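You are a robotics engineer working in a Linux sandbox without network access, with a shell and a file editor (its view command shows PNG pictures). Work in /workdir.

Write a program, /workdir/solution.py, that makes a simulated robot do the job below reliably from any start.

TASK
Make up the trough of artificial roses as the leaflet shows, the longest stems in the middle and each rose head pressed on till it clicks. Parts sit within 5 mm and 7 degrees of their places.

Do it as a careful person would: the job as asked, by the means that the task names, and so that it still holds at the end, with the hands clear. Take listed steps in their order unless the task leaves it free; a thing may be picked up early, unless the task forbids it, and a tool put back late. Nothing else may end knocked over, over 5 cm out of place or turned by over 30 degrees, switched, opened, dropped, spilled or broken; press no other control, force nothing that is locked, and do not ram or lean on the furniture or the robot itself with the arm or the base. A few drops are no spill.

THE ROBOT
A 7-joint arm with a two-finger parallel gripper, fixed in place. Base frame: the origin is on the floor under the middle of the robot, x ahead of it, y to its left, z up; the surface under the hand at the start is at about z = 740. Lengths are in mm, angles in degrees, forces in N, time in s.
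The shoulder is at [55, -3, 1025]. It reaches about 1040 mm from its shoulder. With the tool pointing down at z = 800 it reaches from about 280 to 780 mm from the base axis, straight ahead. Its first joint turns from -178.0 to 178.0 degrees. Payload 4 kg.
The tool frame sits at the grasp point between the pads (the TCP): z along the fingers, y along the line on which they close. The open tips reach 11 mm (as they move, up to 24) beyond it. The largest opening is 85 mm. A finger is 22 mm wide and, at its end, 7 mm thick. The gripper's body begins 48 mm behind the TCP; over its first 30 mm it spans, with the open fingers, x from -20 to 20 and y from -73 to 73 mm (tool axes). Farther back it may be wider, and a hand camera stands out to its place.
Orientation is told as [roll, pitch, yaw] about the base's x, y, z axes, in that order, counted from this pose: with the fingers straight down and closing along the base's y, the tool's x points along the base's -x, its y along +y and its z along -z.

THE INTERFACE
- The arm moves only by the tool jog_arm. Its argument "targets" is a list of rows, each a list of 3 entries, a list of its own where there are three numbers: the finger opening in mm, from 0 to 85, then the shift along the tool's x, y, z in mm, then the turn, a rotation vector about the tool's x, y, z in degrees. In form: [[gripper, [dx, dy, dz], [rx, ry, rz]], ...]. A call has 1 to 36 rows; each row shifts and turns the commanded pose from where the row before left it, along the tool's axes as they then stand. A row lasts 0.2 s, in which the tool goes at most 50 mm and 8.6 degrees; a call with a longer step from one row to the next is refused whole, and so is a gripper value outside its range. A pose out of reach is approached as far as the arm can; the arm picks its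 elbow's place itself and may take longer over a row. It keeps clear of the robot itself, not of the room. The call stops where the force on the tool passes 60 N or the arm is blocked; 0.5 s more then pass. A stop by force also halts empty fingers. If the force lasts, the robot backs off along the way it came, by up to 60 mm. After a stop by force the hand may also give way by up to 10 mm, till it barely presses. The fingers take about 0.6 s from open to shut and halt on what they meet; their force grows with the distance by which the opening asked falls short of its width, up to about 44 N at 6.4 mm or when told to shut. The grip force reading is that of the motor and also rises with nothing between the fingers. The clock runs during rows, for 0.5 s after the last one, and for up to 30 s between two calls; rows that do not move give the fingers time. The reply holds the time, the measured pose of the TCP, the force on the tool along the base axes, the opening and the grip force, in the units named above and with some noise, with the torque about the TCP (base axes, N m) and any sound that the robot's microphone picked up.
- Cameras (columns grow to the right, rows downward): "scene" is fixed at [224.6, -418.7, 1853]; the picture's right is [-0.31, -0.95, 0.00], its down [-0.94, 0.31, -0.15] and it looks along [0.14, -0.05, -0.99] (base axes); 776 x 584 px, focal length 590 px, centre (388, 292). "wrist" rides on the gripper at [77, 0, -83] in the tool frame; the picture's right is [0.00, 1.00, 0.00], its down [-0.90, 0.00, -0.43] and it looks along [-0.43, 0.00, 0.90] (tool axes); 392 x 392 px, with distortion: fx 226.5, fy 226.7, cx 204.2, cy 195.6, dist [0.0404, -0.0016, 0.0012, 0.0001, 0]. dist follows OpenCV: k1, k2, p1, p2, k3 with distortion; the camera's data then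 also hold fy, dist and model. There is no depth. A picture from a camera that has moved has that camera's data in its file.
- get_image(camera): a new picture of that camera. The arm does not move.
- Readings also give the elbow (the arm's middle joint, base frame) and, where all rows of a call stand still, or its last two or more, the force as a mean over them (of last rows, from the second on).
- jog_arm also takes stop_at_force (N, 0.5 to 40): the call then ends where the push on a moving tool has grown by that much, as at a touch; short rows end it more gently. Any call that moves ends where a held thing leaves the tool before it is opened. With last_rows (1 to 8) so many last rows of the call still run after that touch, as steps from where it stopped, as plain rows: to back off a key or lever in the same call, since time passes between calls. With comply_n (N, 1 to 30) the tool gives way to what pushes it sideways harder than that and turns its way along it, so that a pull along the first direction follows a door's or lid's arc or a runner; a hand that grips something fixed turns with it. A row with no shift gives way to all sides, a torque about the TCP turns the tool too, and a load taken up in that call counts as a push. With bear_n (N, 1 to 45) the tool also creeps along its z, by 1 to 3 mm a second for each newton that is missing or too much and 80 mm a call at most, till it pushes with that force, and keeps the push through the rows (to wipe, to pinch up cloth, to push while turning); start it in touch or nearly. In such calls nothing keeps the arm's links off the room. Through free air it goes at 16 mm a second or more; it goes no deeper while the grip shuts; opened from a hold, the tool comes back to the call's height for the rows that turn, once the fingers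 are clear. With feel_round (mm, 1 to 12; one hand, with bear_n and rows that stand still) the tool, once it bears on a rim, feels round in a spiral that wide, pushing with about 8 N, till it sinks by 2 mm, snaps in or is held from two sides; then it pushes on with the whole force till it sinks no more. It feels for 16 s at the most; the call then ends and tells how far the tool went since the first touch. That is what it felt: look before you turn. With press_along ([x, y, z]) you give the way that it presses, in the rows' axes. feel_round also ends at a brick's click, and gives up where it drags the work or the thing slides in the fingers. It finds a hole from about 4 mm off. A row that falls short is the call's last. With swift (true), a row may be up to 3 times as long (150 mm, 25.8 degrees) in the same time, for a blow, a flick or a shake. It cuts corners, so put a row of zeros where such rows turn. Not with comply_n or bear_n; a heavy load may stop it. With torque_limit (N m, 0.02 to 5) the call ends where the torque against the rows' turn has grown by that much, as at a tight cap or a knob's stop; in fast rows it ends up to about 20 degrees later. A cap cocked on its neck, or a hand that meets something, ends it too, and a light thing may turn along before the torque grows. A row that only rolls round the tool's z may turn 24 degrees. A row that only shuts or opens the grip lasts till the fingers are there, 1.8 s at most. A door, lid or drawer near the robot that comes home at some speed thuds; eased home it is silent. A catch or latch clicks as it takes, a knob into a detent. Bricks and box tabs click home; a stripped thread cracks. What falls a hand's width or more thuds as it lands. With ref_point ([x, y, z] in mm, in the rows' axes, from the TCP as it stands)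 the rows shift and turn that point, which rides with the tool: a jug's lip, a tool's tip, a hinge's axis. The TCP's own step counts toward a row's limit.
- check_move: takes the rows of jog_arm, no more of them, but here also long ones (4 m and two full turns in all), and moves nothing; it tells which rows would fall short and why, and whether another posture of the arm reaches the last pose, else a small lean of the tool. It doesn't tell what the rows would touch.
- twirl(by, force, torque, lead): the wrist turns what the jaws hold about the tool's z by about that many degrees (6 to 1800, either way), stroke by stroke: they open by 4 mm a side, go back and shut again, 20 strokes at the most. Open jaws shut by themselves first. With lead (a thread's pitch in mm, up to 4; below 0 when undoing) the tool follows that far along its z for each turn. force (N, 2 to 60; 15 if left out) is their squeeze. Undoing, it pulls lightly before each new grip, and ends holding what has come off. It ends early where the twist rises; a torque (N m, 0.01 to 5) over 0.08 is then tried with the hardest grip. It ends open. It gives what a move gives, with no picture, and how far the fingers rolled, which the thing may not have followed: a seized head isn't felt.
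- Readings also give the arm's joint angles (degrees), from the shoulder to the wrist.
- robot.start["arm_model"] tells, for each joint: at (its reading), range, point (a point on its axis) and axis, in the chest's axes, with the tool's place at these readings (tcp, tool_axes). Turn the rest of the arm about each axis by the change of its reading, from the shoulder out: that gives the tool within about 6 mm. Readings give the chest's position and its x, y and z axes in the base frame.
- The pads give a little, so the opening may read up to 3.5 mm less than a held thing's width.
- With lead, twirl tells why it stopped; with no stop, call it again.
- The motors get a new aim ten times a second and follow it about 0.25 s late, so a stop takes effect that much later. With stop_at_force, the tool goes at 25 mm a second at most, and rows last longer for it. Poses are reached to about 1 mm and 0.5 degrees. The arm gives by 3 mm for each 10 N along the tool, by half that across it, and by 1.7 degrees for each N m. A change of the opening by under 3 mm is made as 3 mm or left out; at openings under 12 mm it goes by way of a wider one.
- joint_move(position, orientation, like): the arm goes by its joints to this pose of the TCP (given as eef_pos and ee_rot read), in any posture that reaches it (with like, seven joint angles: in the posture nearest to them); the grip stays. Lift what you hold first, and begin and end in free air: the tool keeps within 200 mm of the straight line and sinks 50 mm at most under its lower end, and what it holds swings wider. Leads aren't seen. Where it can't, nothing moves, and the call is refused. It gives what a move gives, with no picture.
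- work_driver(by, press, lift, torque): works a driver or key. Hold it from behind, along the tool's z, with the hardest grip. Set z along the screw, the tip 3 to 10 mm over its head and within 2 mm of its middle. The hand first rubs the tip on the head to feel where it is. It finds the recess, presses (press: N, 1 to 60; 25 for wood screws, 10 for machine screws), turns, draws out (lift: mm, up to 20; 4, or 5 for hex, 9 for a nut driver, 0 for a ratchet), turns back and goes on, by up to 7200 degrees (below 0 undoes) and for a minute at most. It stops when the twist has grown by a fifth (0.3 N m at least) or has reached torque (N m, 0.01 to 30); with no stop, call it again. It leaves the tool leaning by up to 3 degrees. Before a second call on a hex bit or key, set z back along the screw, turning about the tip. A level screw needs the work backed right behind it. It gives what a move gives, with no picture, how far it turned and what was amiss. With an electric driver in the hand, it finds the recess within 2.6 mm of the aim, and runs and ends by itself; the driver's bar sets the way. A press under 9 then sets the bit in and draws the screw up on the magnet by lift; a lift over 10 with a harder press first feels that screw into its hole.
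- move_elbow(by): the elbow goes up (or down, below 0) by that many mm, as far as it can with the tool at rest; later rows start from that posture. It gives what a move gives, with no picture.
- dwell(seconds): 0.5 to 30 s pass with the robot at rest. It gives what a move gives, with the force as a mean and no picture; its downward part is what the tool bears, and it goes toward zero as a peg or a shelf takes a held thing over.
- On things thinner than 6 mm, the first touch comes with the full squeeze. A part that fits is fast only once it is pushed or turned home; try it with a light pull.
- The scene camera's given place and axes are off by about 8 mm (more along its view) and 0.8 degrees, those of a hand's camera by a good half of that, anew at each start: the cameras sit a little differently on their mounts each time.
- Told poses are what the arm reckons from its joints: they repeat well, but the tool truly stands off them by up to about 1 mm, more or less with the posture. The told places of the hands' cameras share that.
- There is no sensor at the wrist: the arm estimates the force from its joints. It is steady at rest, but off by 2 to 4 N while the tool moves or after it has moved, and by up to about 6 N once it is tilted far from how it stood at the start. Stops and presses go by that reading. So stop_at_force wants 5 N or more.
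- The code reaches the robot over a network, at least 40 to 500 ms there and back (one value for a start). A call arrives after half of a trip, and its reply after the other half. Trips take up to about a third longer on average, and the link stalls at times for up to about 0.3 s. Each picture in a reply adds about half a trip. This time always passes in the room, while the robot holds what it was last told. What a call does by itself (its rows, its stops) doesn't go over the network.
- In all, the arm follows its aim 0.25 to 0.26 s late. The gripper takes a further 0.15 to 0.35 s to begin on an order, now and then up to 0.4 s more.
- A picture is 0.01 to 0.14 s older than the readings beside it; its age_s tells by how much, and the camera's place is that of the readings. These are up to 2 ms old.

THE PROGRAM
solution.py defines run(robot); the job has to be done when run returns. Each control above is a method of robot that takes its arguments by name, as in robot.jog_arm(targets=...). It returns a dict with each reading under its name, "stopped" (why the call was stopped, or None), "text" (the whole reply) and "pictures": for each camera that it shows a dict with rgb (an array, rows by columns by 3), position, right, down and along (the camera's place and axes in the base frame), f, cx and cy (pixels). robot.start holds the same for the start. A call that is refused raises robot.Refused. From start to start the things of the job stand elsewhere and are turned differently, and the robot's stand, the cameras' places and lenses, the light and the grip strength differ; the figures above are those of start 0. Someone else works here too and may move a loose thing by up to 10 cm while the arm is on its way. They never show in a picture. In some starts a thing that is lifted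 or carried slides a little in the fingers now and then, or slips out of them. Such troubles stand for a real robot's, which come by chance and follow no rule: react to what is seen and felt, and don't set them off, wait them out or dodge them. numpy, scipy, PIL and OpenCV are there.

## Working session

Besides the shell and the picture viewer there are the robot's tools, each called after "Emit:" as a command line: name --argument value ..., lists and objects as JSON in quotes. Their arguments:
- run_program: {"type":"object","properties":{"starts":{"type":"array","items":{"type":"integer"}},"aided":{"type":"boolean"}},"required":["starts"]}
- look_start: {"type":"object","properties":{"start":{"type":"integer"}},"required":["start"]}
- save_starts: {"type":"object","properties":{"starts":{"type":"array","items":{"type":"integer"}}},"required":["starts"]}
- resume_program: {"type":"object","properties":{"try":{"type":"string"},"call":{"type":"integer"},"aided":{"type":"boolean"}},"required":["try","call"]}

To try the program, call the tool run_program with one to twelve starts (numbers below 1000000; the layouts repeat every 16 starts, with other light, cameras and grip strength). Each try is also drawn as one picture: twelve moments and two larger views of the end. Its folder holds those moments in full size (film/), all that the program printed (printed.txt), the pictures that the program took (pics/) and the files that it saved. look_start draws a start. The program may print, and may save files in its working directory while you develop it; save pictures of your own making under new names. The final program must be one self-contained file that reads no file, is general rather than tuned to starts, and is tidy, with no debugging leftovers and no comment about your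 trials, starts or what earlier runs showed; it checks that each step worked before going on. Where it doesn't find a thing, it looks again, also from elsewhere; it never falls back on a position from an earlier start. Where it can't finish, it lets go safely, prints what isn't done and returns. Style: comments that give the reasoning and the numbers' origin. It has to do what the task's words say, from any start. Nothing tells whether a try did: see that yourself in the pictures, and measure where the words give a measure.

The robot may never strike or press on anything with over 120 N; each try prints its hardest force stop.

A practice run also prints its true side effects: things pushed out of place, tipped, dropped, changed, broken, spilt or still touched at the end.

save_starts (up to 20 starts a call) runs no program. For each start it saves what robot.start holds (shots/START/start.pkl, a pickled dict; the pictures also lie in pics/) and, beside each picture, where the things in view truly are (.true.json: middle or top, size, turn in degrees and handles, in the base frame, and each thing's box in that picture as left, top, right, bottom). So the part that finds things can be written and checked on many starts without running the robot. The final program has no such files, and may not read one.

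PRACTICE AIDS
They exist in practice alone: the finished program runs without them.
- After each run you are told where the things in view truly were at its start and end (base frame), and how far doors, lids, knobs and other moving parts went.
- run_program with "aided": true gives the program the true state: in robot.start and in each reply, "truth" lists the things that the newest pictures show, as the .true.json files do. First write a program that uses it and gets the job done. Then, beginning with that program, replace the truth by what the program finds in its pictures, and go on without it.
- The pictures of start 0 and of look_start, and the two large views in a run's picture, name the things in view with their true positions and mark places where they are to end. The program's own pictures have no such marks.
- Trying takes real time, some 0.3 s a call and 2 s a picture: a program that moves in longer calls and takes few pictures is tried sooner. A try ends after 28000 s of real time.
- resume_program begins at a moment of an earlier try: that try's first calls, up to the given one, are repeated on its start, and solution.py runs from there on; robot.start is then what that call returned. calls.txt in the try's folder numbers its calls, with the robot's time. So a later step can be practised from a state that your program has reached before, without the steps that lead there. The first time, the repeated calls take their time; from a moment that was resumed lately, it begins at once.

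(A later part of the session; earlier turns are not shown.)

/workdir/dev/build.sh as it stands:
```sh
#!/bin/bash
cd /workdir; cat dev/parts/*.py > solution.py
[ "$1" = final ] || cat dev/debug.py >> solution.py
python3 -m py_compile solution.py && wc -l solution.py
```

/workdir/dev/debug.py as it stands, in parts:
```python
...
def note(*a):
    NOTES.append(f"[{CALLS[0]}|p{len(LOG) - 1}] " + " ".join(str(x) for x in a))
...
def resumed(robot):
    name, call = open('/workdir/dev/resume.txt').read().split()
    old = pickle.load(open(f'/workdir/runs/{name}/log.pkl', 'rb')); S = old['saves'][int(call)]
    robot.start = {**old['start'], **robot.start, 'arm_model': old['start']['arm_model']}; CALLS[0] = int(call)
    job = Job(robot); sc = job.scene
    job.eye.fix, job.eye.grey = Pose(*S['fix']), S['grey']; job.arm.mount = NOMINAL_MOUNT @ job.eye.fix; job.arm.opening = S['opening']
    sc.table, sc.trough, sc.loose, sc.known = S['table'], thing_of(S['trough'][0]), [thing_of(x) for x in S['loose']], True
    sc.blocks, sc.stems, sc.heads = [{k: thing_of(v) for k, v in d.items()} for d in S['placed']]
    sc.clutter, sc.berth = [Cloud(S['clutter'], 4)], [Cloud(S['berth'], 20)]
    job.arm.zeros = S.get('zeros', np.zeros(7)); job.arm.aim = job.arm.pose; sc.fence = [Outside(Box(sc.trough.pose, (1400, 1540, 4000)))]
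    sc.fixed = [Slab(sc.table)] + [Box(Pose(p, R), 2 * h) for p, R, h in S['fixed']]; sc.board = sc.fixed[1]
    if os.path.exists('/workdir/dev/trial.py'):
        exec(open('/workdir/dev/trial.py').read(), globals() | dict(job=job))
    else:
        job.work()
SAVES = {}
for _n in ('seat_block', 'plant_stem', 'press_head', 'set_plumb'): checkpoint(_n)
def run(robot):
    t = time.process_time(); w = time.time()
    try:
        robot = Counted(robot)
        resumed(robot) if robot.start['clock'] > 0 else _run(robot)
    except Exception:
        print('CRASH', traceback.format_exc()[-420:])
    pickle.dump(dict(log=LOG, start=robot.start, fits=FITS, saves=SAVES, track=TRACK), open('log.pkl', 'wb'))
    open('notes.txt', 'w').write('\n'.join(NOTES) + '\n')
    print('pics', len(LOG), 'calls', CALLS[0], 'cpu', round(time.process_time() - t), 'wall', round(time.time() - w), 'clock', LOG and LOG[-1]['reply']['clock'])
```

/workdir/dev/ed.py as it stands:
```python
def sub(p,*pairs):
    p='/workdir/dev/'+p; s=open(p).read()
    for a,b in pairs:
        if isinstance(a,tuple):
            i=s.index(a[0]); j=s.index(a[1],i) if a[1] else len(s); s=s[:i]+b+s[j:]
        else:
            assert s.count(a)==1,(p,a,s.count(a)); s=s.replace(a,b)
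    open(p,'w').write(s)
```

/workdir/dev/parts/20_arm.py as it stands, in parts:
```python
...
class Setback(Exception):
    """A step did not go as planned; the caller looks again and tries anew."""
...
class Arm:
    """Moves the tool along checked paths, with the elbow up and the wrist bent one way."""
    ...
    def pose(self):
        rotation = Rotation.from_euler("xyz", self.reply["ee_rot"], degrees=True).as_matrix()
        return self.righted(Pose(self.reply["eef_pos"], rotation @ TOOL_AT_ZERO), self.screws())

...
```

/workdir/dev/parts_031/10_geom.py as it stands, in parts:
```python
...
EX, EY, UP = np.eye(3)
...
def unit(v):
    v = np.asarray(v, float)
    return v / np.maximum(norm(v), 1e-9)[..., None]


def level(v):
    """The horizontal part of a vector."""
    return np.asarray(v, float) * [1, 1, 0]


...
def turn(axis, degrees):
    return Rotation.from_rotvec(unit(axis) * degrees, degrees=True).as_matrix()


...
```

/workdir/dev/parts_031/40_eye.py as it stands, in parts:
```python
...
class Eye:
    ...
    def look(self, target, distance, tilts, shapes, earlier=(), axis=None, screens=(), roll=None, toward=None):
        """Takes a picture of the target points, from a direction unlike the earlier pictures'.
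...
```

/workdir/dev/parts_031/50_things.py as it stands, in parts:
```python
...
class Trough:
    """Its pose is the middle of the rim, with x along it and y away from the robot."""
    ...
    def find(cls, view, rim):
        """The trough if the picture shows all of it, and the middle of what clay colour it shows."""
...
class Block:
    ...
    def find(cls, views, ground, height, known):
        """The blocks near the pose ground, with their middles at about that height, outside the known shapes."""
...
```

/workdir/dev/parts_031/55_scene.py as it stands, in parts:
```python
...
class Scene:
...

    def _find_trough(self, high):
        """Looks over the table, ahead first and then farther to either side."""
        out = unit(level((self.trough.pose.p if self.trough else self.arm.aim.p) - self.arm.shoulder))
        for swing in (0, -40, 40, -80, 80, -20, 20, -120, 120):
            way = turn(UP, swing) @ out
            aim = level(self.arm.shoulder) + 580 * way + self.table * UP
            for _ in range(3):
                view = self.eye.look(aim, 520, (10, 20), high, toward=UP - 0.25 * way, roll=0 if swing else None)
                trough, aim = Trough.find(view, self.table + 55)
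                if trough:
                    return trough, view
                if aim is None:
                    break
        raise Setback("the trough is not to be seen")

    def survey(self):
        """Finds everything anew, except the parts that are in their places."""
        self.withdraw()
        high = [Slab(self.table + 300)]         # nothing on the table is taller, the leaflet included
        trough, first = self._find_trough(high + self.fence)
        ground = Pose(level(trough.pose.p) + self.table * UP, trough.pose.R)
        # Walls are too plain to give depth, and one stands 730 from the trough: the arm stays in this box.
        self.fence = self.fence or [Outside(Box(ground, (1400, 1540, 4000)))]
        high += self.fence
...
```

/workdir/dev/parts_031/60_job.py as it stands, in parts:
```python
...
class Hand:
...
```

View /workdir/runs/032_start130/film.png

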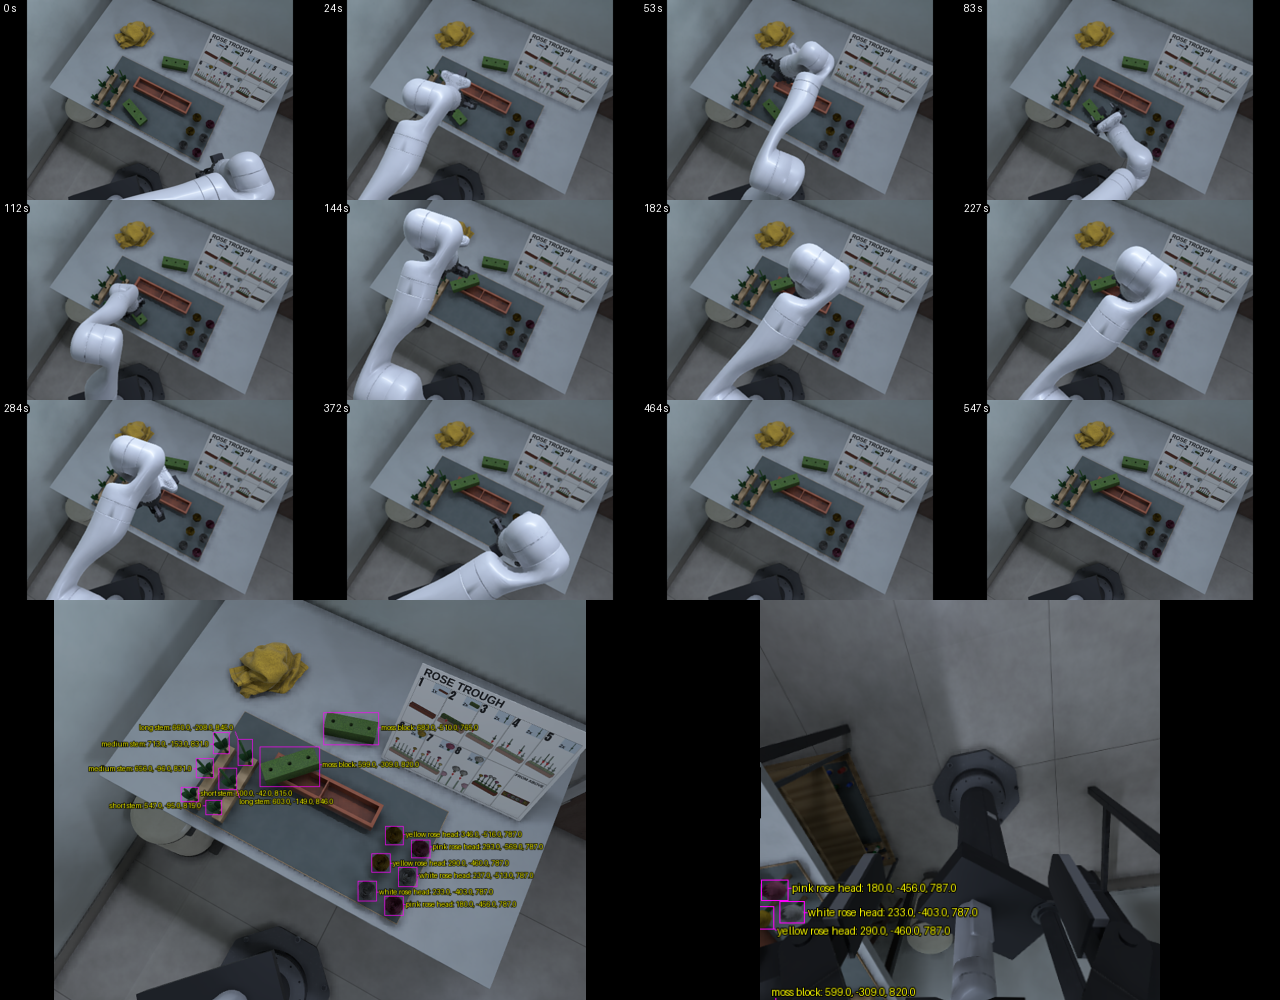

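```bash
cd /workdir; cat dev/parts/50_things.py | head -420
```

```text
# ---------------------------------------------------------------------------------------------
# The kit's parts: their measures, and how they are found in pictures
# ---------------------------------------------------------------------------------------------
def grip_at(point, spin, lean, beyond=0.0):
    """The tool's pose in a thing's frame, with the point between the fingers, beyond the TCP.

    The tool leans from the thing's z toward the side spin, and has the camera on that side.
    """
    side, cos, sin = heading(spin), np.cos(np.radians(lean)), np.sin(np.radians(lean))
    R = axes(-cos * UP - sin * side, cos * side - sin * UP)
    return Pose(point - beyond * R[:, 2], R)


def grips_across(thing, heights, leans, depths):
    """Grips and costs for a round thing that lies: from its upper side, with the tips that much beyond its axis."""
    upper = np.degrees(np.arctan2(*thing.pose.R[2, 1::-1])) if thing.pose.z[2] > -0.9 else 0
    return [(grip_at((0, 0, height), upper + roll, lean, finger_tip(thing.WIDTH) - depth),
             0.5 * abs(roll) + 4 * (max(depths) - depth))   # deeper is safer
            for height in heights for lean in leans for roll in (0, -14, 14, -28, 28) for depth in depths]


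def either_way(thing, grips):
    """The grips with the camera at either side, and upright ones preferred."""
    return [(grip.nudged((0, 0, 0, 0, 0, flip)), cost + 0.3 * angle(thing.pose.R @ grip.z, -UP))
            for grip, cost in grips for flip in (0, 180)]


class Trough:
    """Its pose is the middle of the rim, with x along it and y away from the robot."""

    LENGTH, WIDTH, HEIGHT, DEPTH = 324, 70, 46, 38
    BAYS = (-77.15, 77.15)                      # the bays' middles; each is 150.3 by 51.7
    GIVE = (20, 20, 10, 0.001, 0.001, 5)        # it stands level
    BLUR = 0.001
    name = "trough"

    def __init__(self, pose):
        self.pose, self.screens = pose, []

    def shapes(self):
        return [Box(self.pose.shifted(-self.HEIGHT / 2 * UP), (self.LENGTH, self.WIDTH, self.HEIGHT))]

    def under(self, points):
        """Whether it stands under any of the points."""
        return np.all(np.abs(self.pose.local(points)[..., :2]) < (self.LENGTH / 2, self.WIDTH / 2), axis=-1).any()

    def edges(self, view, reach):
        """The rim's long edges and its cross edges. It is lighter in red than what lies beside it, inside and out."""
        outer = edge_points(rectangle(-162, 162, -35, 35, 0), 6)
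        bays = [edge_points(rectangle(x - 75.15, x + 75.15, -25.85, 25.85, 0), 6) * [[[1]], [[1]], [[-1]]] for x in self.BAYS]
        outline = np.concatenate([outer] + bays, axis=1)
        points = self.pose(outline[0])
        here, normal = view.normals(points, outline[1] @ self.pose.R.T, outline[2] @ self.pose.R.T)
        # A wall that shows as a narrow strip would blur into the edge above it.
        wall = np.sum((view.project(points - self.DEPTH * UP) - here) * normal, axis=-1)
        keep = (wall < 0.3) | (wall > 5) | (reach > 4)
        # So would the two edges of the divider, 4 thick, into each other from far off.
        keep &= (np.abs(outline[0, :, 0]) > 3) | (view.scale(points) > 1)
        keep &= ~hidden(points, view.pose.p, view.screens + self.screens)
        return [Edges(view, self.pose, view.rgb[..., 0], outline[:, keep & (outline[1, :, k] != 0)], reach, 0.02) for k in (0, 1)]

    def landmarks(self, bay):
        return self.pose([(self.BAYS[bay] + x, y, 0) for x in (-80, 0, 80) for y in (-30, 30)])

    def way_in(self, bay, end):
        """Poses that take a block into a bay, which leaves it under 1 mm of play, and down to the pose end.

        Tilted, it dips its lowest corner in, well clear of the walls, and draws that into the bay's
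        corner by the divider. The trough is loose and gives way, which takes up 2 mm of error.
        It then comes just off the walls, which would hold it by friction, and levels out.
        """
        out = np.sign(self.BAYS[bay])
        rest = self.pose.inverse() @ end
        corner = rest.p - Block.SIZE / 2 * (out, 1, 1)
        # The corner's distances from the two walls, its height over the rim, and how much of the tilt is left.
        stages = [(3.5, 3.5, 6, 1), (3.5, 3.5, -4.5, 1), (-1.7, -1.4, -4.5, 1), (-0.8, -0.8, -4.5, 1),
                  (-0.8, -0.8, -5.5, 0), (-0.8, -0.8, corner[2], 0)]
        return [self.pose @ Pose((corner[0] + out * x, corner[1] + y, z)).nudged((0, 0, 0, 9 * tilt, -4.5 * out * tilt, 0))
                @ rest.shifted(-corner) for x, y, z, tilt in stages]

    def refine(self, views):
        """The long edges would fit anywhere along it, so a fair share of the cross edges has to fit too."""
        start, best = self.pose, (-1, None)
        # A wide search may take one edge of the rim for the other, so it has to do clearly better.
        for reaches, give, lead in (((3, 2, 2), 1, 0), ((9, 6, 4, 3, 2), 4, 0.15)):
            self.pose = start
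            agreed = fit(self, views, reaches, (give, give, 0.3, 0.001, 0.001, 0.4 * give))
            agreed = min(agreed, 0.28 + agreement([self.edges(view, 2)[1] for view in views], self.pose))
            if agreed > best[0] + lead:
                best = (agreed, self.pose)
            if agreed > 0.75:
                break
        agreed, self.pose = best
        return agreed

    @classmethod
    def find(cls, view, rim):
        """The trough if the picture shows all of it, and the middle of what clay colour it shows."""
        count, labels, stats, _ = cv2.connectedComponentsWithStats(np.uint8(view.mask("clay")))
        # Moss and leaves may cover most of its top.
        likely, glimpse = view.mask("clay") + 0.6 * view.mask("green"), None
        for k in sorted(range(1, count), key=lambda k: -stats[k, cv2.CC_STAT_AREA])[:5]:
            points = view.on_level(np.argwhere(labels == k)[:, ::-1], rim - cls.HEIGHT / 4)
            middle, sides, _ = cv2.minAreaRect(np.float32(points[:, :2]))
            if len(points) < 150 or norm(middle) > 1000 or min(sides) > 2 * cls.WIDTH:
                continue
            if abs(max(sides) - cls.LENGTH) < 40:
                cells = grid(*[np.arange(-200, 201, 4)] * 2, [0])[:, :, 0] + (*middle, rim - cls.HEIGHT / 4)
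                score, cell, yaw = best_rectangle(view.at(likely, view.project(cells)), (82, 19), 3, range(0, 180, 2))
                x = heading(yaw) * np.sign(np.cross(heading(yaw), cells[cell])[2])
                # Its long wall always shows, and tells best where the ends are.
                along = np.percentile((points - cells[cell]) @ x, (0.5, 99.5)).mean()
                pose = Pose(level(cells[cell]) + along * x + rim * UP, axes(UP, x))
                if score > 0.4 and view.shows(view.project(pose(rectangle(-170, 170, -35, 35, 0)))).all():
                    return cls(pose), None
            if glimpse is None:
                glimpse = np.array([*middle, rim])
        return None, glimpse


def find_board(views, ground):
    """The kit's board, 660 by 340 by 9: a dark rectangle on the light table, near the pose ground."""
    cells = ground(grid(np.arange(-600, 600, 4), np.arange(-400, 400, 4), [9]))[:, :, 0]
    looks = [view.at(np.where(view.unmasked() & ~grown(view.mask("any"), 1), view.rgb[..., 1], np.nan),
                     view.project(cells), np.nan) for view in views]
    light = np.ma.median(np.ma.masked_invalid(looks), axis=0).filled(0.55)
    _, cell, yaw = best_rectangle(np.clip(0.55 - light, -0.15, 0.15), (165, 85), 3, np.arange(-30, 31, 1.0))
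    return Box(Pose(cells[cell] - 4.5 * UP, ground.R @ turn(UP, yaw)), (660, 340, 9))


def find_racks(views, board):
    """The two wooden bars on the board, 28 by 200 by 28, in which the stems come."""
    cells = board.pose(grid(np.arange(-340, 340, 2), np.arange(-180, 180, 2), [4.5 + 28]))[:, :, 0]
    verdicts = Witnesses(views, "wood").verdicts(cells)
    wood, racks = np.where((verdicts < 0).any(axis=0), -1, (verdicts > 0).mean(axis=0)), []
    for _ in range(2):
        _, cell, _ = best_rectangle(wood, (15, 101), 5, [0])
        racks.append(Box(Pose(cells[cell] - 14 * UP, board.pose.R), (30, 202, 28)))
        wood[racks[-1].distance(cells) < 12] = -1
    return racks


class Block:
    """A moss block. Its pose is its middle, with x along it and z out of the face with the holes."""

    SIZE = np.array([149.0, 50.0, 50.0])
    HOLES, HOLE_DEPTH = (-51.0, 0.0, 51.0), 34
    GIVE = (20, 20, 20, 5, 5, 10)
    BLUR = 0.15
    PIVOTS = (0, -7, 7, -14, 14, -21, 21)       # how it may have turned between the pads
    WIDTH, OPENINGS = 50, (72, 60)              # between the pads, and on the way there
    LOOK = (250, (20, 35))                      # the distance and tilts from which it shows best
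    name = "moss block"

    def __init__(self, pose):
        self.pose, self.screens = pose, []

    def shapes(self):
        return [Box(self.pose, self.SIZE)]

    def balls(self):
        """Balls that cover it, in its own frame."""
        places = grid(np.linspace(-68.5, 68.5, 10), (-19, 0, 19), (-19, 0, 19)).reshape(-1, 3)
        return np.c_[places, np.full(len(places), 6)]

    def edges(self, view, reach):
        """From far off, its outline in the colour mask; from close by, its faces' rims."""
        eye, half, rows = self.pose.local(view.pose.p), self.SIZE / 2, []
        faces = np.vstack([np.eye(3), -np.eye(3)])
        upper, fine = faces[np.argmax(faces @ self.pose.R[2])], reach <= 3
        for near, far in itertools.product(faces, faces):
            along = np.cross(near, far)
            if not along.any() or (eye - half * near) @ near <= 0:
                continue
            # Between two faces in view only the rim of the lit upper one shows well.
            if (eye - half * far) @ far > 0 and not (fine and np.array_equal(near, upper)):
                continue
            end = half @ np.abs(along) - 3
            points = half * (near + far) + np.linspace(-end, end, int(end / 2.5))[:, None] * along
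            # A face that shows as a narrow strip would blur its two edges together.
            here, normal = view.normals(self.pose(points), self.pose.R @ along, self.pose.R @ far)
            side, face = (np.sum((view.project(self.pose(points - 2 * half * way)) - here) * normal, axis=-1)
                          for way in (near, far))
            crisp = ((side < 0.3) | (side > 5) | (view.scale(self.pose(points)) > 2)) & (face < -5)
            rows += [[point, along, far] for point in points[crisp | (not fine)]]
        outline = np.moveaxis(np.reshape(rows, (-1, 3, 3)), 1, 0)
        outline = outline[:, ~hidden(self.pose(outline[0]), view.pose.p, view.screens + self.screens)]
        # Until the edges are close, the clay's own, stronger ones are cut out of the greenness.
        image = view.greenness.clip(0 if reach > 2 else -1) if fine else np.float32(view.mask("moss"))
        return [Edges(view, self.pose, image, outline, reach, 0.006)]

    def landmarks(self):
        return self.pose([(x, 0, 25) for x in self.HOLES])

    def corners(self):
        return self.pose(rectangle(-74, 74, -25, 25, 25))

    tips = corners                              # what has to show well while it is held

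    def refine(self, views, reaches=(8, 6, 4, 3, 3, 2)):
        """Fits it to the pictures: level, unless a slant suits them clearly better."""
        agreed, slanted = fit(self, views, reaches, self.GIVE), self.pose
        upper = max([*slanted.R.T, *-slanted.R.T], key=lambda axis: axis[2])
        self.pose = Pose(slanted.p, turn(np.cross(upper, UP), angle(upper, UP)) @ slanted.R)
        flat = fit(self, views, (4, 3, 3, 2), (20, 20, 20, 0.001, 0.001, 10), Pose(slanted.p))
        if flat < agreed - 0.12:
            self.pose = slanted
        return max(flat, agreed)

    def grips(self):
        """Grips and their costs. The tips reach 17 down its sides; in a bay it stands 12 proud."""
        return [(grip_at((x, 0, 29), spin, lean), 0.5 * abs(x) + 1.5 * abs(lean))
                for x in (0, -15, 15, -30, 30, -50, 50) for spin in (0, 180) for lean in (0, -10, 10, -20, 20, -30)]

    def holds(self):
        """Grips that do for shifting it: aslant for more reach, or so shallow that they pass over the rim."""
        shallow = [(grip_at((x, 0, 25), spin, 0, finger_tip(self.WIDTH) - depth), 0.5 * abs(x) + 200 / depth)
                   for x in (0, -30, 30, -60, 60) for spin in (0, 180) for depth in (8, 3)]
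        return shallow + [(grip.nudged((0, 0, 0, slant, 0, 0)), cost + 3 * abs(slant))
                          for grip, cost in self.grips() for slant in (0, -5, 5, -10, 10, -15, 15)]

    def lying(self):
        """Its axes when it lies by itself on a level top."""
        return axes(UP, self.pose.x)

    def face_holes(self, views):
        """Turns its frame about x so that z leaves the face that shows the three dark holes."""
        ring = np.array([11 * heading(a) for a in range(0, 360, 45)])
        mouths = np.array([(x, 0, 25) for x in self.HOLES])
        scores = []
        for quarter in range(4):
            pose, dark = self.pose.nudged((0, 0, 0, 90 * quarter, 0, 0)), []
            for view in views:
                if angle(view.pose.p - pose(mouths[1]), pose.z) < 62:
                    inside, beside = view.project(pose(mouths)), view.project(pose(mouths[:, None] + ring))
                    ratio = view.sample(view.rgb[..., 1], inside) / np.median(view.sample(view.rgb[..., 1], beside), axis=1)
                    dark += list(1 - ratio[view.shows(inside)])
            # A face that no picture shows has them if no other does, most likely the lowest.
            scores.append(np.median(dark) if len(dark) > 1 else 0.12 - 0.02 * pose.z[2])
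        self.pose = self.pose.nudged((0, 0, 0, 90 * np.argmax(scores), 0, 0))

    @classmethod
    def find(cls, views, ground, height, known):
        """The blocks near the pose ground, with their middles at about that height, outside the known shapes."""
        cells = ground(grid(np.arange(-640, 640, 4), np.arange(-400, 500, 4), [height + 15]))[:, :, 0]
        moss, blocks = Witnesses(views, "moss").presence(cells) > 0, []
        for _ in range(4):
            for shape in known + [block.shapes()[0] for block in blocks]:
                moss &= shape.distance(cells) > 5
            score, cell, yaw = best_rectangle(moss, cls.SIZE[:2] / 4, 3, range(0, 180, 5))
            if score < 0.35:
                break
            block = cls(Pose(cells[cell] - 15 * UP, ground.R @ turn(UP, yaw)))
            block.screens = known
            moss &= block.shapes()[0].distance(cells) > 8
            fit(block, views, (12, 10, 8, 6, 4, 3), cls.GIVE)
            block.face_holes(views)
            if block.refine(views, (3, 3, 2)) > 0.4 and all(norm(block.pose.p - other.pose.p) > 40 for other in blocks):
                blocks.append(block)
        return blocks


class Stem:
    """Its pose is its foot, with z along it and x toward one of the three leaves."""

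    NAMES = {125: "short stem", 155: "medium stem", 185: "long stem"}
    RADIUS, PIN = 3.5, 10                       # the pin on top is 10 long and 4.4 thick
    WIDTH, OPENINGS = 7, (34, 22)
    BLUR, PIVOTS = 1, (0,)
    LOOK = (270, (35, 48, 60))

    def __init__(self, pose, length):
        self.pose, self.length, self.screens = pose, length, []
        self.name, self.planted = self.NAMES[length], False

    @property
    def top(self):
        return self.pose((0, 0, self.length))

    @staticmethod
    def rib(radius, spin):
        """A point on a leaf's middle rib: they leave the shaft 52 above the foot and end 23 out."""
        return radius * heading(spin) + (50 + 1.52 * radius) * UP

    def shapes(self):
        leaves = [Rod(self.pose(self.rib(8, a)), self.pose(self.rib(19, a)), 7) for a in (0, 120, 240)]
        return [Rod(self.pose((0, 0, self.RADIUS)), self.top - 2 * self.pose.z, self.RADIUS)] + leaves

    def balls(self):
        shaft = [(0, 0, z, self.RADIUS) for z in np.arange(self.RADIUS, self.length - 2, 7)]
        return np.array(shaft + [(*self.rib(r, a), 7) for r in (8, 13, 18) for a in (0, 120, 240)])

    def edges(self, view, reach):
        """Both sides of the bare shaft, and its two ends, where no other green lies behind them."""
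        sight = unit(self.pose.local(view.pose.p) - self.length / 2 * UP)
        side = unit(np.cross(sight, UP))
        ahead = np.cross(side, sight)
        shoulder = self.length - self.PIN
        sizes = [(z, self.RADIUS) for z in np.r_[5:49:4, 90:shoulder - 1:4]]
        if self.planted:                        # then only its upper end shows, but from close by
            sizes = [(z, self.RADIUS) for z in range(86, shoulder, 2)] + [(shoulder + z, 2.2) for z in range(3, 9)]
        rows = [[z * UP + s * radius * side, UP, s * side] for z, radius in sizes for s in (-1, 1)]
        rows += [[2.7 * (UP - ahead), side, -ahead], [(self.length - 2.4) * UP + 2 * ahead, side, ahead]] * 3
        outline = np.moveaxis(np.array(rows), 1, 0)
        points = self.pose(outline[0])
        here, normal = view.normals(points, outline[1] @ self.pose.R.T, outline[2] @ self.pose.R.T)
        bare = ~view.at(view.mask("green"), here + (reach + 2) * normal, True)
        bare &= ~hidden(points, view.pose.p, view.screens + self.screens + self.shapes()[1:])
        return [Edges(view, self.pose, view.greenness, outline[:, bare], reach, 0.006)]

    @classmethod
    def along(cls, witnesses, line, hole_floor):
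        """The stem that best explains the pictures along the z of the pose line, and its score in mm.

        The shaft counts by its length where it is seen, and against where it is not. The leaves
        tell which end is the foot. An upright stem has its foot hidden, at hole_floor(place).
        """
        heights, spins = np.arange(-240, 241, 2.0), np.arange(0, 120, 8)
        blade = np.array([cls.rib(r, 0) + w * half * EY for r, half in ((6, 6), (10, 9), (14, 9), (18, 6), (22, 1))
                          for w in (-1, 0, 1)])
        blades = np.array([np.vstack([blade @ turn(UP, spin + a).T for a in (0, 120, 240)]) for spin in spins])
        places = line(heights[:, None] * UP)
        shaft = np.r_[0, np.cumsum(2 * witnesses.presence(places) - 0.2)]
        guesses = []
        for way, length in itertools.product((1, -1), cls.NAMES):
            scores = way * (shaft[np.clip(np.arange(len(heights)) + way * (length // 2), 0, len(heights))] - shaft[:-1])
            if abs(line.z[2]) > 0.9:
                scores -= 500 * ((way * line.z[2] < 0) | (np.abs(places[:, 2] - hole_floor(line.p)) > 2))
            guesses += [(scores[k], line.nudged((0, 0, heights[k], 90 - 90 * way, 0, 0)), length)
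                        for k in np.argsort(-scores)[:12]]
        best = (None, -np.inf)
        for score, pose, length in guesses:
            if score > max(guess[0] for guess in guesses) - 40:
                leaves = 80 * witnesses.support(pose(blades)).mean(axis=1) - 40
                if score + leaves.max() > best[1]:
                    best = (cls(pose @ Pose(R=turn(UP, spins[leaves.argmax()])), length), score + leaves.max())
        if abs(line.z[2]) > 0.9:
            best[0].pose.p[2] = hole_floor(line.p)
        return best

    def landmarks(self):
        return self.pose([(0, 0, z) for z in (40, 100, self.length - 5)])

    def tips(self):
        return self.pose([(x, y, 0) for x, y in ((-6, 0), (6, 0), (0, -6), (0, 6))])

    def grips(self):
        """Grips on the bare shaft over the leaves, and their costs."""
        if self.pose.z[2] > 0.9:
            # A slight lean lets the camera see the foot past the leaves.
            return [(grip_at((0, 0, self.length - 14), spin, lean), abs(lean - 15))
                    for spin in range(0, 360, 15) for lean in (0, 15, 30)]
        # A lying stem is met halfway: the tool leans as much now as it will when the stem stands.
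        grips = [(grip, cost + 0.6 * abs(angle(grip.z, -UP) - 45))
                 for grip, cost in grips_across(self, np.arange(self.length - 14, 95, -10), (32, 45, 58, 70), (13, 9, 5))]
        # The foot has to show in the picture, which reaches 41 degrees from its middle.
        return [(grip, cost) for grip, cost in grips if angle(-(grip @ NOMINAL_MOUNT).p, (grip @ NOMINAL_MOUNT).z) < 36]

    def holds(self):
        """Grips that do for shifting it: under the leaves too."""
        heights = np.r_[24, 37, np.arange(self.length - 14, 95, -20)]
        return either_way(self, grips_across(self, heights, (55, 72, 90, 108, 125), (13, 9, 5)))

    def lying(self):
        """Its axes when it lies on two leaves and an end: the foot, or for a long stem the heavier top."""
        upper = max((heading(a) for a in (0, 120, 240)), key=lambda leaf: self.pose.R[2] @ leaf)
        z = unit(level(self.pose.z)) + (-0.11 if self.length > 160 else 0.15) * UP
        return axes(z, UP) @ axes(UP, upper).T

    def refine(self, views, reaches=(6, 4, 3, 2, 2)):
        """Fits it to the pictures; an upright one keeps its height, which its hole gives."""
        return fit(self, views, reaches, (8, 8, 0.3 if self.pose.z[2] > 0.9 else 8, 6, 6, 0.001))

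    def refine_lean(self, views, hole):
        """Fits one that stands in the hole with that bottom.

        A slight jolt swings it by its 2 degrees of play, so every lean is tried first: at the right
        one, the shaft is greener than what lies beside it.
        """
        pivot = Pose(hole + Block.HOLE_DEPTH / 2 * UP)
        ways = unit(grid(*[np.radians(np.arange(-2.75, 2.8, 0.25))] * 2, [1]).reshape(-1, 3))
        heights = np.arange(90, self.length - 2, 2)[:, None]
        radii = np.where(heights < self.length - self.PIN, self.RADIUS, 2.2)
        shafts, scores = pivot.p + ways[:, None] * (heights - Block.HOLE_DEPTH / 2), 0
        for view in views:
            sides = np.multiply.outer((-1, 1), unit(np.cross(hole - view.pose.p, UP)))[:, None, None]
            seen = ~hidden(hole + heights * UP, view.pose.p, view.screens + self.screens)
            inner, outer = (view.at(view.greenness, view.project(shafts + sides * (radii + by))) for by in (-1.3, 1.3))
            scores += (np.clip(inner - outer, -0.05, 0.05) * seen).sum(axis=(0, 2))
        way = ways[scores.argmax()]
        self.pose, self.planted = Pose(pivot.p - Block.HOLE_DEPTH / 2 * way, axes(way, self.pose.x)), True
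        fit(self, views, (3, 3, 2, 2), (1, 1, 0.3, 1.5, 1.5, 0.001), pivot)
        return agreement_from_two_sides(self, views, 18)

    @staticmethod
    def traces(witnesses, table, solids):
        """Points outside the solids at which the pictures agree on a stem's green."""
        points = []
        for view in witnesses.views:
            rays = view.rays(np.argwhere(view.mask("stem"))[::2, ::-1])
            tried = (view.pose.p + rays[:, None] * np.arange(90, 750, 2.5)[:, None]).reshape(-1, 3)
            tried = tried[(tried[:, 2] > table - 5) & (tried[:, 2] < table + 240)]
            points.append(tried[witnesses.presence(tried) > 0])
        points = 2.0 * np.unique(np.rint(np.vstack(points) / 2), axis=0)
        return points[distance(solids, points) > 5]

    @classmethod
    def find(cls, views, table, hole_floor, solids, known, rng):
        """The stems other than the known ones, and green points left over; solids are the other things."""
        witnesses = Witnesses(views, "stem", table + 55)
        points = cls.traces(witnesses, table, solids)
        stems, misses = list(known), 0
        while misses < 8:
            for stem in stems:
                witnesses.explain(stem.pose(stem.balls()[:, :3]), 1.3 * stem.balls()[:, 3])
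            points = points[witnesses.presence(points, 3) > 0]
            if len(points) < 20:
                break
```

```bash
cd /workdir; grep -v "^    " runs/032_start130/notes.txt | cut -c1-200 | head -24; grep -v "^    " runs/032_start122/notes.txt | cut -c1-220 | head -36
```

```text
[76|p23] survey table 739.5 zeros [ 0.    0.03 -0.04 -0.02  0.06 -0.02  0.  ] missing [] 
[76|p23] ===== seat_block 0 clock 95.0
[76|p23] grip moss block inf None (85.0,) 0.0s
[76|p23] grip moss block 0.0 (array([ 0.,  0., 29.]), 0) (72,) 0.1s
[81|p25] measure 1 [24, 25] moss block err[0.8 0.7 0.9] t0.0/0 q0.77 moved 1.2
[81|p25] grip moss block 0.0 (array([ 0.,  0., 29.]), 0) (72,) 0.1s
[84|p26] measure 2 [24, 25, 26, 26, 26] moss block err[0.2 0.7 0.9] t0.0/0 q0.87 moved 0.6
[89|p26] jog_arm stopped in row 19: the held thing left the tool; the commanded pose is now the measured one [ 0. -0.  1.] [605.7, -323.9, 888.1] 18.1 []
[90|p26] PRINT Setback: a move ended early: stopped in row 19: the held thing left the tool; the commanded pose is now the measured one.
[149|p44] survey table 739.5 zeros [ 0.    0.03 -0.04 -0.02  0.06 -0.02  0.  ] missing ['moss block'] 
[149|p44] PRINT Setback: there is no place to look from.
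[222|p63] survey table 739.5 zeros [ 0.    0.03 -0.04 -0.02  0.06 -0.02  0.  ] missing ['moss block'] 
[222|p63] PRINT Setback: the trough is not to be seen.
[290|p81] survey table 739.5 zeros [ 0.    0.03 -0.04 -0.02  0.06 -0.02  0.  ] missing ['moss block'] 
[290|p81] PRINT Setback: there is no place to look from.
[350|p99] survey table 739.5 zeros [ 0.    0.03 -0.04 -0.02  0.06 -0.02  0.  ] missing ['moss block'] 
[350|p99] PRINT Setback: there is no place to look from.
[412|p117] survey table 739.5 zeros [ 0.    0.03 -0.04 -0.02  0.06 -0.02  0.  ] missing ['moss block'] 
[412|p117] PRINT Setback: there is no place to look from.
[415|p117] PRINT Not done: moss block, moss block, short stem, short stem, medium stem, medium stem, long stem, long stem, yellow rose head, yellow rose head, pink rose head, pink rose head, white ros
[68|p19] survey table 739.8 zeros [ 0.    0.01 -0.01 -0.    0.03  0.02 -0.01] missing [] 
[68|p19] ===== seat_block 0 clock 101.3
[68|p19] grip moss block 0.0 (array([ 0.,  0., 29.]), 0) (72,) 0.1s
[68|p19] grip moss block 4.0 (array([ 0.,  0., 29.]), 0) (72,) 0.1s
[73|p21] measure 1 [20, 21] moss block err[ 0.6 -0.3  0.5] t0.0/0 q0.85 moved 1.0
[73|p21] grip moss block 0.0 (array([ 0.,  0., 29.]), 0) (72,) 0.1s
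[77|p22] measure FAILED 2 [20, 21, 22, 22, 22] moss block err[ 23.6 -78.3   0.5] t0.0/0
[77|p22] PRINT Setback: the moss block is not where it was.
[105|p32] measure 3 [23, 24, 25, 26, 27, 28, 29, 30, 31, 32] trough [ 538.1 -100.1  771.9] t0.0 q0.96 moved 0.2
[135|p42] survey table 739.8 zeros [ 0.    0.01 -0.01 -0.    0.03  0.02 -0.01] missing [] 
[135|p42] ===== seat_block 0 clock 208.7
[135|p42] grip moss block 9.0 (array([ 0.,  0., 29.]), 0) (72,) 0.1s
[135|p42] grip moss block inf None (85.0,) 0.0s
[141|p44] measure 5 [43, 44] moss block err[ 1.1 -0.3  0.7] t0.0/0 q0.88 moved 0.6
[141|p44] grip moss block 9.0 (array([ 0.,  0., 29.]), 0) (72,) 0.1s
[145|p45] measure 6 [43, 44, 45, 45, 45] moss block err[0.9 0.2 0.8] t0.0/0 q0.92 moved 0.5
[151|p46] gauge 7 moss block err[ 0.7 -0.3  0.2] t0.3/0 q0.86 tip moved [ 0.1 -0.   1. ] [ 0.  -0.1 -0.1]
[153|p47] gauge 8 moss block err[1.2 0.1 0.9] t0.1/0 q0.93 tip moved [-0.  0.  0.] [-0. -0.  0.]
[153|p47] measure 9 [46, 47] trough err[0.9 0.  0.5] t0.0/0 q0.96 moved 0.6
[157|p48] lower left -0.3 force [-0.5  0.3 -1.3]
[158|p49] gauge 10 moss block err[0.9 0.1 0.1] t0.1/0 q1.00 tip moved [-0.  -0.1  0.1] [ 0.  -0.1 -0. ]
[169|p51] measure 11 [50, 51] trough err[0.9 0.4 0.6] t0.0/0 q0.99 moved 0.4
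[169|p51] confirm [50, 51] moss block err[1.8 0.6 0.6] t0.0/0 True q0.98 off [-0.4 -0.4 -1.1]
[169|p51] ===== seat_block 1 clock 264.6
[169|p51] grip moss block inf None (85.0,) 0.0s
[169|p51] grip moss block 132.0 (array([ 0.,  0., 43.]), 0) (72,) 0.4s
[174|p53] measure 12 [52, 53] moss block err[ 0.7 -0.1  0.8] t0.0/0 q0.92 moved 1.9
[174|p53] grip moss block 132.0 (array([ 0.,  0., 43.]), 0) (72,) 0.4s
[177|p54] measure 13 [52, 53, 54, 54, 54] moss block err[ 0.9 -0.2  0.6] t0.0/0 q0.96 moved 0.3
[182|p54] PRINT Setback: the fingers did not close on the moss block.
[209|p64] measure 14 [55, 56, 57, 58, 59, 60, 61, 62, 63, 64] trough [ 537.9 -100.   772.2] t0.0 q0.95 moved 0.6
[262|p81] measure 15 [78, 79, 80, 81] white rose head err[ 0.9  0.1 -0.2] t0.0/0 q0.50 moved 17.4
[262|p81] survey table 739.8 zeros [ 0.    0.01 -0.01 -0.    0.03  0.02 -0.01] missing [] 
[262|p81] ===== seat_block 1 clock 435.2
[262|p81] grip moss block 0.0 (array([ 0.,  0., 29.]), 0) (72,) 0.2s
[270|p83] measure 17 [82, 83] moss block err[ 0.  -0.3  0.9] t0.0/0 q0.90 moved 2.0
```

```bash
cd /workdir; for f in $(grep -l "left the tool" runs/*/notes.txt); do echo $f; grep -v "^    " $f | grep -E "=====|left the tool" | grep -B1 -m1 "left the tool" | cut -c1-200; done; cat dev/trial_drop.py; sed -n 420,640p dev/parts/50_things.py
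```

```text
runs/015_start13/notes.txt
[79|p23] ===== seat_block 1 clock 105.3
[93|p27] jog_arm stopped in row 4: the held thing left the tool; the commanded pose is now the measured one [ 1. -0.  1.] [599.1, -519.7, 877.9] 0.0 []
runs/031_start112/notes.txt
[63|p22] ===== seat_block 0 clock 78.7
[77|p25] jog_arm stopped in row 1: the held thing left the tool; the commanded pose is now the measured one [-1.  2. -1.] [417.2, -407.4, 843.0] 0.0 []
runs/032_start129/notes.txt
[259|p65] ===== plant_stem 4 clock 360.6
[278|p68] jog_arm stopped in row 4: the held thing left the tool; the commanded pose is now the measured one [-1. -0.  0.] [391.0, -254.6, 1011.8] 0.0 ['heard: thud']
runs/032_start130/notes.txt
[76|p23] ===== seat_block 0 clock 95.0
[89|p26] jog_arm stopped in row 19: the held thing left the tool; the commanded pose is now the measured one [ 0. -0.  1.] [605.7, -323.9, 888.1] 18.1 []
sc, hand, arm, eye = job.scene, job.hand, job.arm, job.eye
K = sc.trough.pose
spots = [(-130,-110,40),(-20,-160,80),(90,-110,130),(-130,-170,200),(110,-170,170),(-20,-95,230)]
for (u,v,h), head in zip(spots, list(sc.loose)):
    ends = spins(level(K((u,v,0))) + (749+h)*UP)
    hand.pick(head, head.grips, ends)
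    end = hand.choose_end(head, hand.in_hand, ends)[1]
    arm.travel(end @ hand.in_hand.inverse(), sc.shapes())
    arm.grip(70); hand.held = arm.load = None
    arm.follow([arm.aim]*8)
    arm.line(arm.aim.shifted(40*UP))
arm.grip(OPEN)
sc.withdraw()
low = sc.roomy() + [Slab(sc.table+205)]
for u in (-100, 80):
    eye.triple(level(K((u,-130,0)))+760*UP, 340, (0,12), low)
eye.triple(level(K((0,-130,0)))+760*UP, 500, (12,22), low)
T = {}
for L in LOG[-9:]:
    for t in L['truth']:
        if 'head' in t['name'] and all(norm(np.subtract(t['centre'], o)) > 10 for o in T): T[tuple(t['centre'])] = t
for c, t in T.items():
    n = len(LOG)
    try: eye.around(4, np.array(c, float), 230, (20, 35), sc.roomy())
    except Setback as e: print(e)
    print(t['name'], K.local(np.array(c,float)).round(), t['tilt'], n)
                break
            line = first = longest_line(points, rng)
            for reaches in ((5, 4, 3), (4, 3), (3, 2)):
                stem, score = cls.along(witnesses, line, hole_floor)
                stem.screens = solids + shapes_of(stems) + [Slab(stem.pose.p[2] + 24)] * int(stem.pose.z[2] > 0.9)
                agreed = stem.refine(views, reaches)
                line = stem.pose.nudged((0, 0, stem.length / 2, 0, 0, 0))
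            if score > 0.4 * stem.length and agreed > 0.66:
                stems.append(stem)
            else:
                misses += 1
                points = points[Rod(first((0, 0, -90)), first((0, 0, 90)), 3).distance(points) > 0]
        return stems[len(known):], points


def longest_line(points, rng):
    """A pose whose z runs through the points for as long as can be, with its origin amid them."""
    best = (0, Pose(points[0]))
    sample = points[rng.permutation(len(points))[:2500]]
    for a in sample[rng.integers(len(sample), size=60)]:
        near = sample[norm(sample - a) < 190] - a
        ends = near[norm(near) > 45]
        if len(ends) == 0:
            continue
        ways = unit(ends[rng.integers(len(ends), size=40)])
        along = ways @ near.T
        on_line = np.sum(near ** 2, axis=1) - along ** 2 < 3 ** 2
        filled = np.zeros((len(ways), 80), bool)
        filled[np.nonzero(on_line)[0], np.int32(along[on_line] / 5 + 40)] = True
        # The best unbroken stretch: a gap takes twice its length off.
        total = np.cumsum(np.where(filled, 1, -2), axis=1)
        stretch = (total - np.minimum.accumulate(total, axis=1)).max(axis=1)
        k = stretch.argmax()
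        if stretch[k] > best[0]:
            best = (stretch[k], Pose(a + np.median(along[k, on_line[k]]) * ways[k], axes(ways[k], UP)))
    line, reach = best[1], 2.5 * best[0] + 20
    # That line may cut through leaves at a slant: draw it to the middles of slices, the slimmest above all.
    for radius in (12, 12, 10, 10, 8, 8):
        local = line.local(points)
        local = local[(norm(local[:, :2]) < radius) & (np.abs(local[:, 2]) < reach)]
        slices = np.unique(np.rint(local[:, 2] / 6), return_inverse=True)[1]
        if slices.max(initial=0) > 5:
            slope, offset = np.polyfit(local[:, 2], local[:, :2], 1, w=1 / np.bincount(slices)[slices].clip(60))
            line = line @ Pose((*offset, 0), axes((*slope, 1), EX))
    return line


class Head:
    """A rose head. Its pose is the mouth of its socket, with z toward the bloom."""

    HEIGHT, WIDTH, OPENINGS = 44, 44, (62, 54)
    BLUR, PIVOTS = 0.5, (0,)
    SOCKET = 11                                 # how much of a stem it takes in
    # How it may rest, by its tilt and the mouth's height over the surface: on its peg, which is 14
    # thick, or else on the calyx, on both calyx and bloom, on the bloom's side, or upside down.
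    RESTS = ((0, 16), (0, 0), (57, 5.5), (90, 22), (180, 44))
    BLOOM = np.array([15 * heading(a) + z * UP for a in range(0, 360, 45) for z in (27, 36)])

    def __init__(self, pose, colour, surface):
        self.pose, self.colour, self.surface, self.screens = pose, colour, surface, []
        self.on_peg = pose.p[2] > surface + 8

    @property
    def name(self):
        return f"{self.colour} rose head"

    @property
    def LOOK(self):
        return 230, (56, 64) if self.pose.z[2] > 0.9 else (25, 40, 55)

    def shapes(self):
        return [Drum(self.pose, 15, self.HEIGHT, self.WIDTH / 2 + 0.5), Drum(self.pose, 0, 15, 7)]

    def balls(self):
        bloom = [(*(14 * heading(a) + z * UP), 8.5) for a in range(0, 360, 30) for z in (24, 36)]
        return np.array(bloom + [(0, 0, 6, 6.5), (0, 0, 16, 9), (0, 0, 35, 9)])

    def edges(self, view, reach):
        """The outline of the green calyx and of the peg under it: both have less blue than the board."""
        sight = unit(self.pose.local(view.pose.p))
        side = unit(np.cross(sight, UP))
        # The bloom hides what lies above the line that grazes it, 21 out and 24 up.
        highest = min(10, 22 - 21 * sight[2] / max(norm(level(sight)), 0.01))
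        rows = [[z * UP + s * (7 if z < 0 else 6 + 0.06 * z) * side, UP, s * side]
                for z in np.arange(-14 if self.on_peg else 1, highest, 2) for s in (-1, 1) if z != 0]
        if not self.on_peg:
            rim = [turn(UP, a) @ unit(level(sight)) * np.sign(sight[2]) for a in range(-45, 46, 15)]
            rows += [[5.3 * out + 0.8 * UP, np.cross(UP, out), out - UP] for out in rim]
        outline = np.moveaxis(np.reshape(rows, (-1, 3, 3)), 1, 0)
        points = self.pose(outline[0])
        here, normal = view.normals(points, outline[1] @ self.pose.R.T, outline[2] @ self.pose.R.T)
        bare = ~view.at(view.mask("any" if self.on_peg else "green"), here + (reach + 3) * normal, True)
        bare &= ~hidden(points, view.pose.p, view.screens + self.screens)
        image = view.rgb[..., 1] - view.rgb[..., 2] if self.on_peg else view.greenness.clip(0)
        return [Edges(view, self.pose, image, outline[:, bare], reach, 0.006)]

    def landmarks(self):
        return self.pose([(0, 0, z - 12 * self.on_peg) for z in (0, 8, 16)])

    def tips(self):
        return self.pose([(x, y, 0) for x, y in ((-9, 0), (9, 0), (0, -9), (0, 9))])

    def search(self, views, rests):
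        """Moves it by up to 20 mm and lets it rest in one of these ways, so that calyx and bloom show best."""
        calyx = grid((-3, 0, 3), (-3, 0, 3), (2, 6, 10, 14)).reshape(-1, 3)
        peg = grid((-3, 3), (-3, 3), (-4, -8, -12)).reshape(-1, 3)
        middles = level(self.pose((0, 0, 30))) + grid(*[np.arange(-20, 21, 2)] * 2, [self.surface]).reshape(-1, 1, 3)
        # From outside, white petals are as light as the table.
        petals = [view.mask("pink") | view.mask("yellow") | (view.rgb.min(axis=2) > 0.8) for view in views]
        found, spin = [], np.degrees(np.arctan2(-self.pose.y[0], self.pose.y[1]))
        for tilt, height in rests:
            on_peg = (tilt, height) == self.RESTS[0]
            for yaw in range(0, 360, 10) if tilt % 180 else [spin]:
                R = turn(UP, yaw) @ turn(EY, tilt)
                origins = middles + height * UP - level(30 * R[:, 2])
                pose, scores = Pose(origins[len(origins) // 2, 0], R), -norm(middles - middles.mean(axis=0))[:, 0] / 3
                for view, coloured in zip(views, petals):
                    def shown(mask, points):
                        return view.at(mask, view.project(origins + points @ R.T)).sum(axis=1)

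                    seen = calyx[~hidden(pose(calyx), view.pose.p, self.screens + [Drum(pose, 20, 44, 19)])]
                    side = unit(np.cross(pose.local(view.pose.p), UP))
                    beside = np.array([z * UP + s * side for z in (2, 6, 10) for s in (-9.5, 9.5)])
                    scores += 1.5 * shown(view.mask("green"), seen) - 0.5 * len(seen) - 6 * shown(view.mask("green"), beside)
                    scores += shown(coloured, self.BLOOM) / 2 + on_peg * shown(view.mask("wood"), peg)
                found.append((scores.max(), Pose(origins[scores.argmax(), 0], R), on_peg))
        _, self.pose, self.on_peg = max(found, key=lambda entry: entry[0])

    def refine(self, views):
        """Fits it to the pictures: on its peg if it was there, or else however it may have come to rest."""
        start = self.pose
        for rests in [self.RESTS[:1], self.RESTS] if self.on_peg else [self.RESTS]:
            self.pose = start
            self.search(views, rests)
            give = (8, 8, 0.001 if self.on_peg else 1, 0.001, 0.001, 10 if abs(self.pose.z[2]) < 0.9 else 0.001)
            fit(self, views, (4, 3, 3, 2), give, Pose(self.pose((0, 0, 8))))
            green = any(view.at(view.mask("green"), view.project(self.pose((0, 0, 4)))) for view in views)
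            agreed = agreement_from_two_sides(self, views, 12) if green else 0      # else it is a bare peg
            if agreed > 0.5:
                break
        return agreed

    def grips(self):
        """Grips and their costs. The lean lets the camera see the calyx under the bloom."""
        if self.pose.z[2] > 0.9:
            return [(grip_at((0, 0, 32), spin, lean, 5), abs(lean - 25)) for spin in range(0, 360, 15) for lean in (18, 25)]
        return [(grip, cost + 0.5 * angle(grip.z, -UP)) for grip, cost in grips_across(self, [32], (25, 35, 45, 55), (16, 12, 8))]

    def holds(self):
        """Grips that do for shifting it."""
        if self.pose.z[2] > 0.9:
            return [(grip_at((0, 0, 32), spin, lean, 5), lean / 3) for spin in range(0, 360, 15) for lean in (0, 20, 40)]
        return either_way(self, grips_across(self, (33, 27), range(40, 141, 20), (16, 10, 5)))

    def lying(self):
        """Its axes at rest on a level top: just as it is, unless that is upside down."""
        return self.pose.R if self.pose.z[2] > -0.9 else axes(EX, UP)

    def tell_colour(self, views):
        shares = {colour: np.mean([view.at(view.mask(colour), view.project(self.pose(self.BLOOM))) for view in views])
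                  for colour in ("pink", "yellow")}
        self.colour = max(shares, key=shares.get) if max(shares.values()) > 0.3 else "white"

    @classmethod
    def find(cls, points, colours, board_top):
        """Heads on their pegs, among relief points that nothing else explains: lumps that stand alone."""
        heads = []
        for middle, alone in lumps(points, 45):
            inside = colours[(norm(level(points - middle)) < 20) & (np.abs(points[:, 2] - middle[2]) < 25)]
            # Half of a bloom's points lie 50 over the board on a peg, but only 33 without.
            if len(inside) > 20 and alone and middle[2] > board_top + 41:
                colour = next((name for name in ("pink", "yellow") if np.mean(inside == name) > 0.3), "white")
                heads.append(cls(Pose((*middle[:2], board_top + cls.RESTS[0][1])), colour, board_top))
        return heads


def lumps(points, least):
    """Crowds of points as wide as a bloom, in that many cells of 4 mm: their middles, and whether they stand alone."""
    spots = cells = points[np.unique(np.rint(points / 4), axis=0, return_index=True)[1]]
    while len(spots):
        crowd = cKDTree(spots).query_ball_point(spots, 26, return_length=True)
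        if crowd.max() < least:
            return
        middle = densest = spots[crowd.argmax()]
        for _ in range(4):
            lump = spots[norm(spots - middle) < 34]
            middle = np.r_[cv2.minEnclosingCircle(np.float32(lump[:, :2]))[0], np.median(lump[:, 2])]
        yield middle, np.count_nonzero(np.abs(norm(level(cells - middle)) - 40) < 6) < 0.25 * len(lump)
        spots = spots[(norm(level(spots - middle)) > 34) & (norm(spots - densest) > 5)]
```

```bash
cd /workdir; python3 - <<'E'
import sys; sys.path.insert(0,'/workdir/dev')
from ed import sub
sub('parts/55_scene.py',
(('    def _find_trough(self, high):','    def survey(self):'),'''    def _find_trough(self, high):
        """Looks over the table, ahead first and then farther to either side; gives its rough pose and the picture."""
        out = unit(level((self.trough.pose.p if self.trough else self.arm.aim.p) - self.arm.shoulder))
        if self.trough:
            # A dropped part may hide an end from the finder. The fit that follows then tells if it has stayed.
            view = self.eye.look(self.trough.pose.p - 55 * UP, 520, (10, 20), high, toward=UP - 0.25 * out)
            return Trough.find(view, self.table + 55)[0] or self.trough, view
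        for swing in (0, -40, 40, -80, 80, -20, 20, -120, 120):
            way = turn(UP, swing) @ out
            aim = level(self.arm.shoulder) + 580 * way + self.table * UP
            for _ in range(3):
                view = self.eye.look(aim, 520, (10, 20), high, toward=UP - 0.25 * way, roll=0 if swing else None)
                trough, aim = Trough.find(view, self.table + 55)
                if trough:
                    return trough, view
                if aim is None:
                    break
        raise Setback("the trough is not to be seen")

'''),
("gives its rough pose and the picture.","gives it, roughly placed, and the picture."))
s=open('/workdir/dev/debug.py').read()
if 'DROPS' not in s:
    s=s.replace("SAVES = {}\n",'''SAVES = {}
# practice only: open the fingers in mid-carry, to test the recovery
DROPS = dict(plan=None, rows=None, count={})
_follow, _pick = Arm.follow, Hand.pick
def pick(self, thing, *a):
    if os.path.exists('/workdir/dev/drop.txt'):
        if DROPS['plan'] is None:
            seed, *kinds = open('/workdir/dev/drop.txt').read().split()
            DROPS['rng'] = rng = np.random.default_rng([int(seed), int(abs(self.arm.robot.start['eef_pos'][0]) * 10)])
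            DROPS['plan'] = {(k, int(n)) for k in set(kinds) for n in rng.choice(2 if k == 'Block' else 6, kinds.count(k), replace=False)}
        kind = type(thing).__name__; n = DROPS['count'][kind] = DROPS['count'].get(kind, -1) + 1
        if (kind, n) in DROPS['plan']: DROPS['rows'] = int(DROPS['rng'].integers(5, 24)); DROPS['width'] = thing.WIDTH
    return _pick(self, thing, *a)
def follow(self, poses, **options):
    if DROPS['rows'] is None or self.load is None or options or len(poses) < 2: return _follow(self, poses, **options)
    if DROPS['rows'] > len(poses):
        DROPS['rows'] -= len(poses); return _follow(self, poses)
    _follow(self, poses[:DROPS['rows']]); DROPS['rows'] = None
    self.opening = DROPS['width'] + 6.0; _follow(self, [self.aim] * 5)
    note('DROPPED at', self.aim.p.round(), [(t['name'], t['centre'], t['tilt']) for t in self.robot.get_image(camera='wrist')['truth'] if t['tilt'] > 10])
    return 'DROPPED'
Hand.pick, Arm.follow = pick, follow
''')
    open('/workdir/dev/debug.py','w').write(s)
E
echo "1 Block Stem Head Head" > dev/drop.txt; dev/build.sh; python3 -c "import solution"
```

```text
2500 solution.py
```

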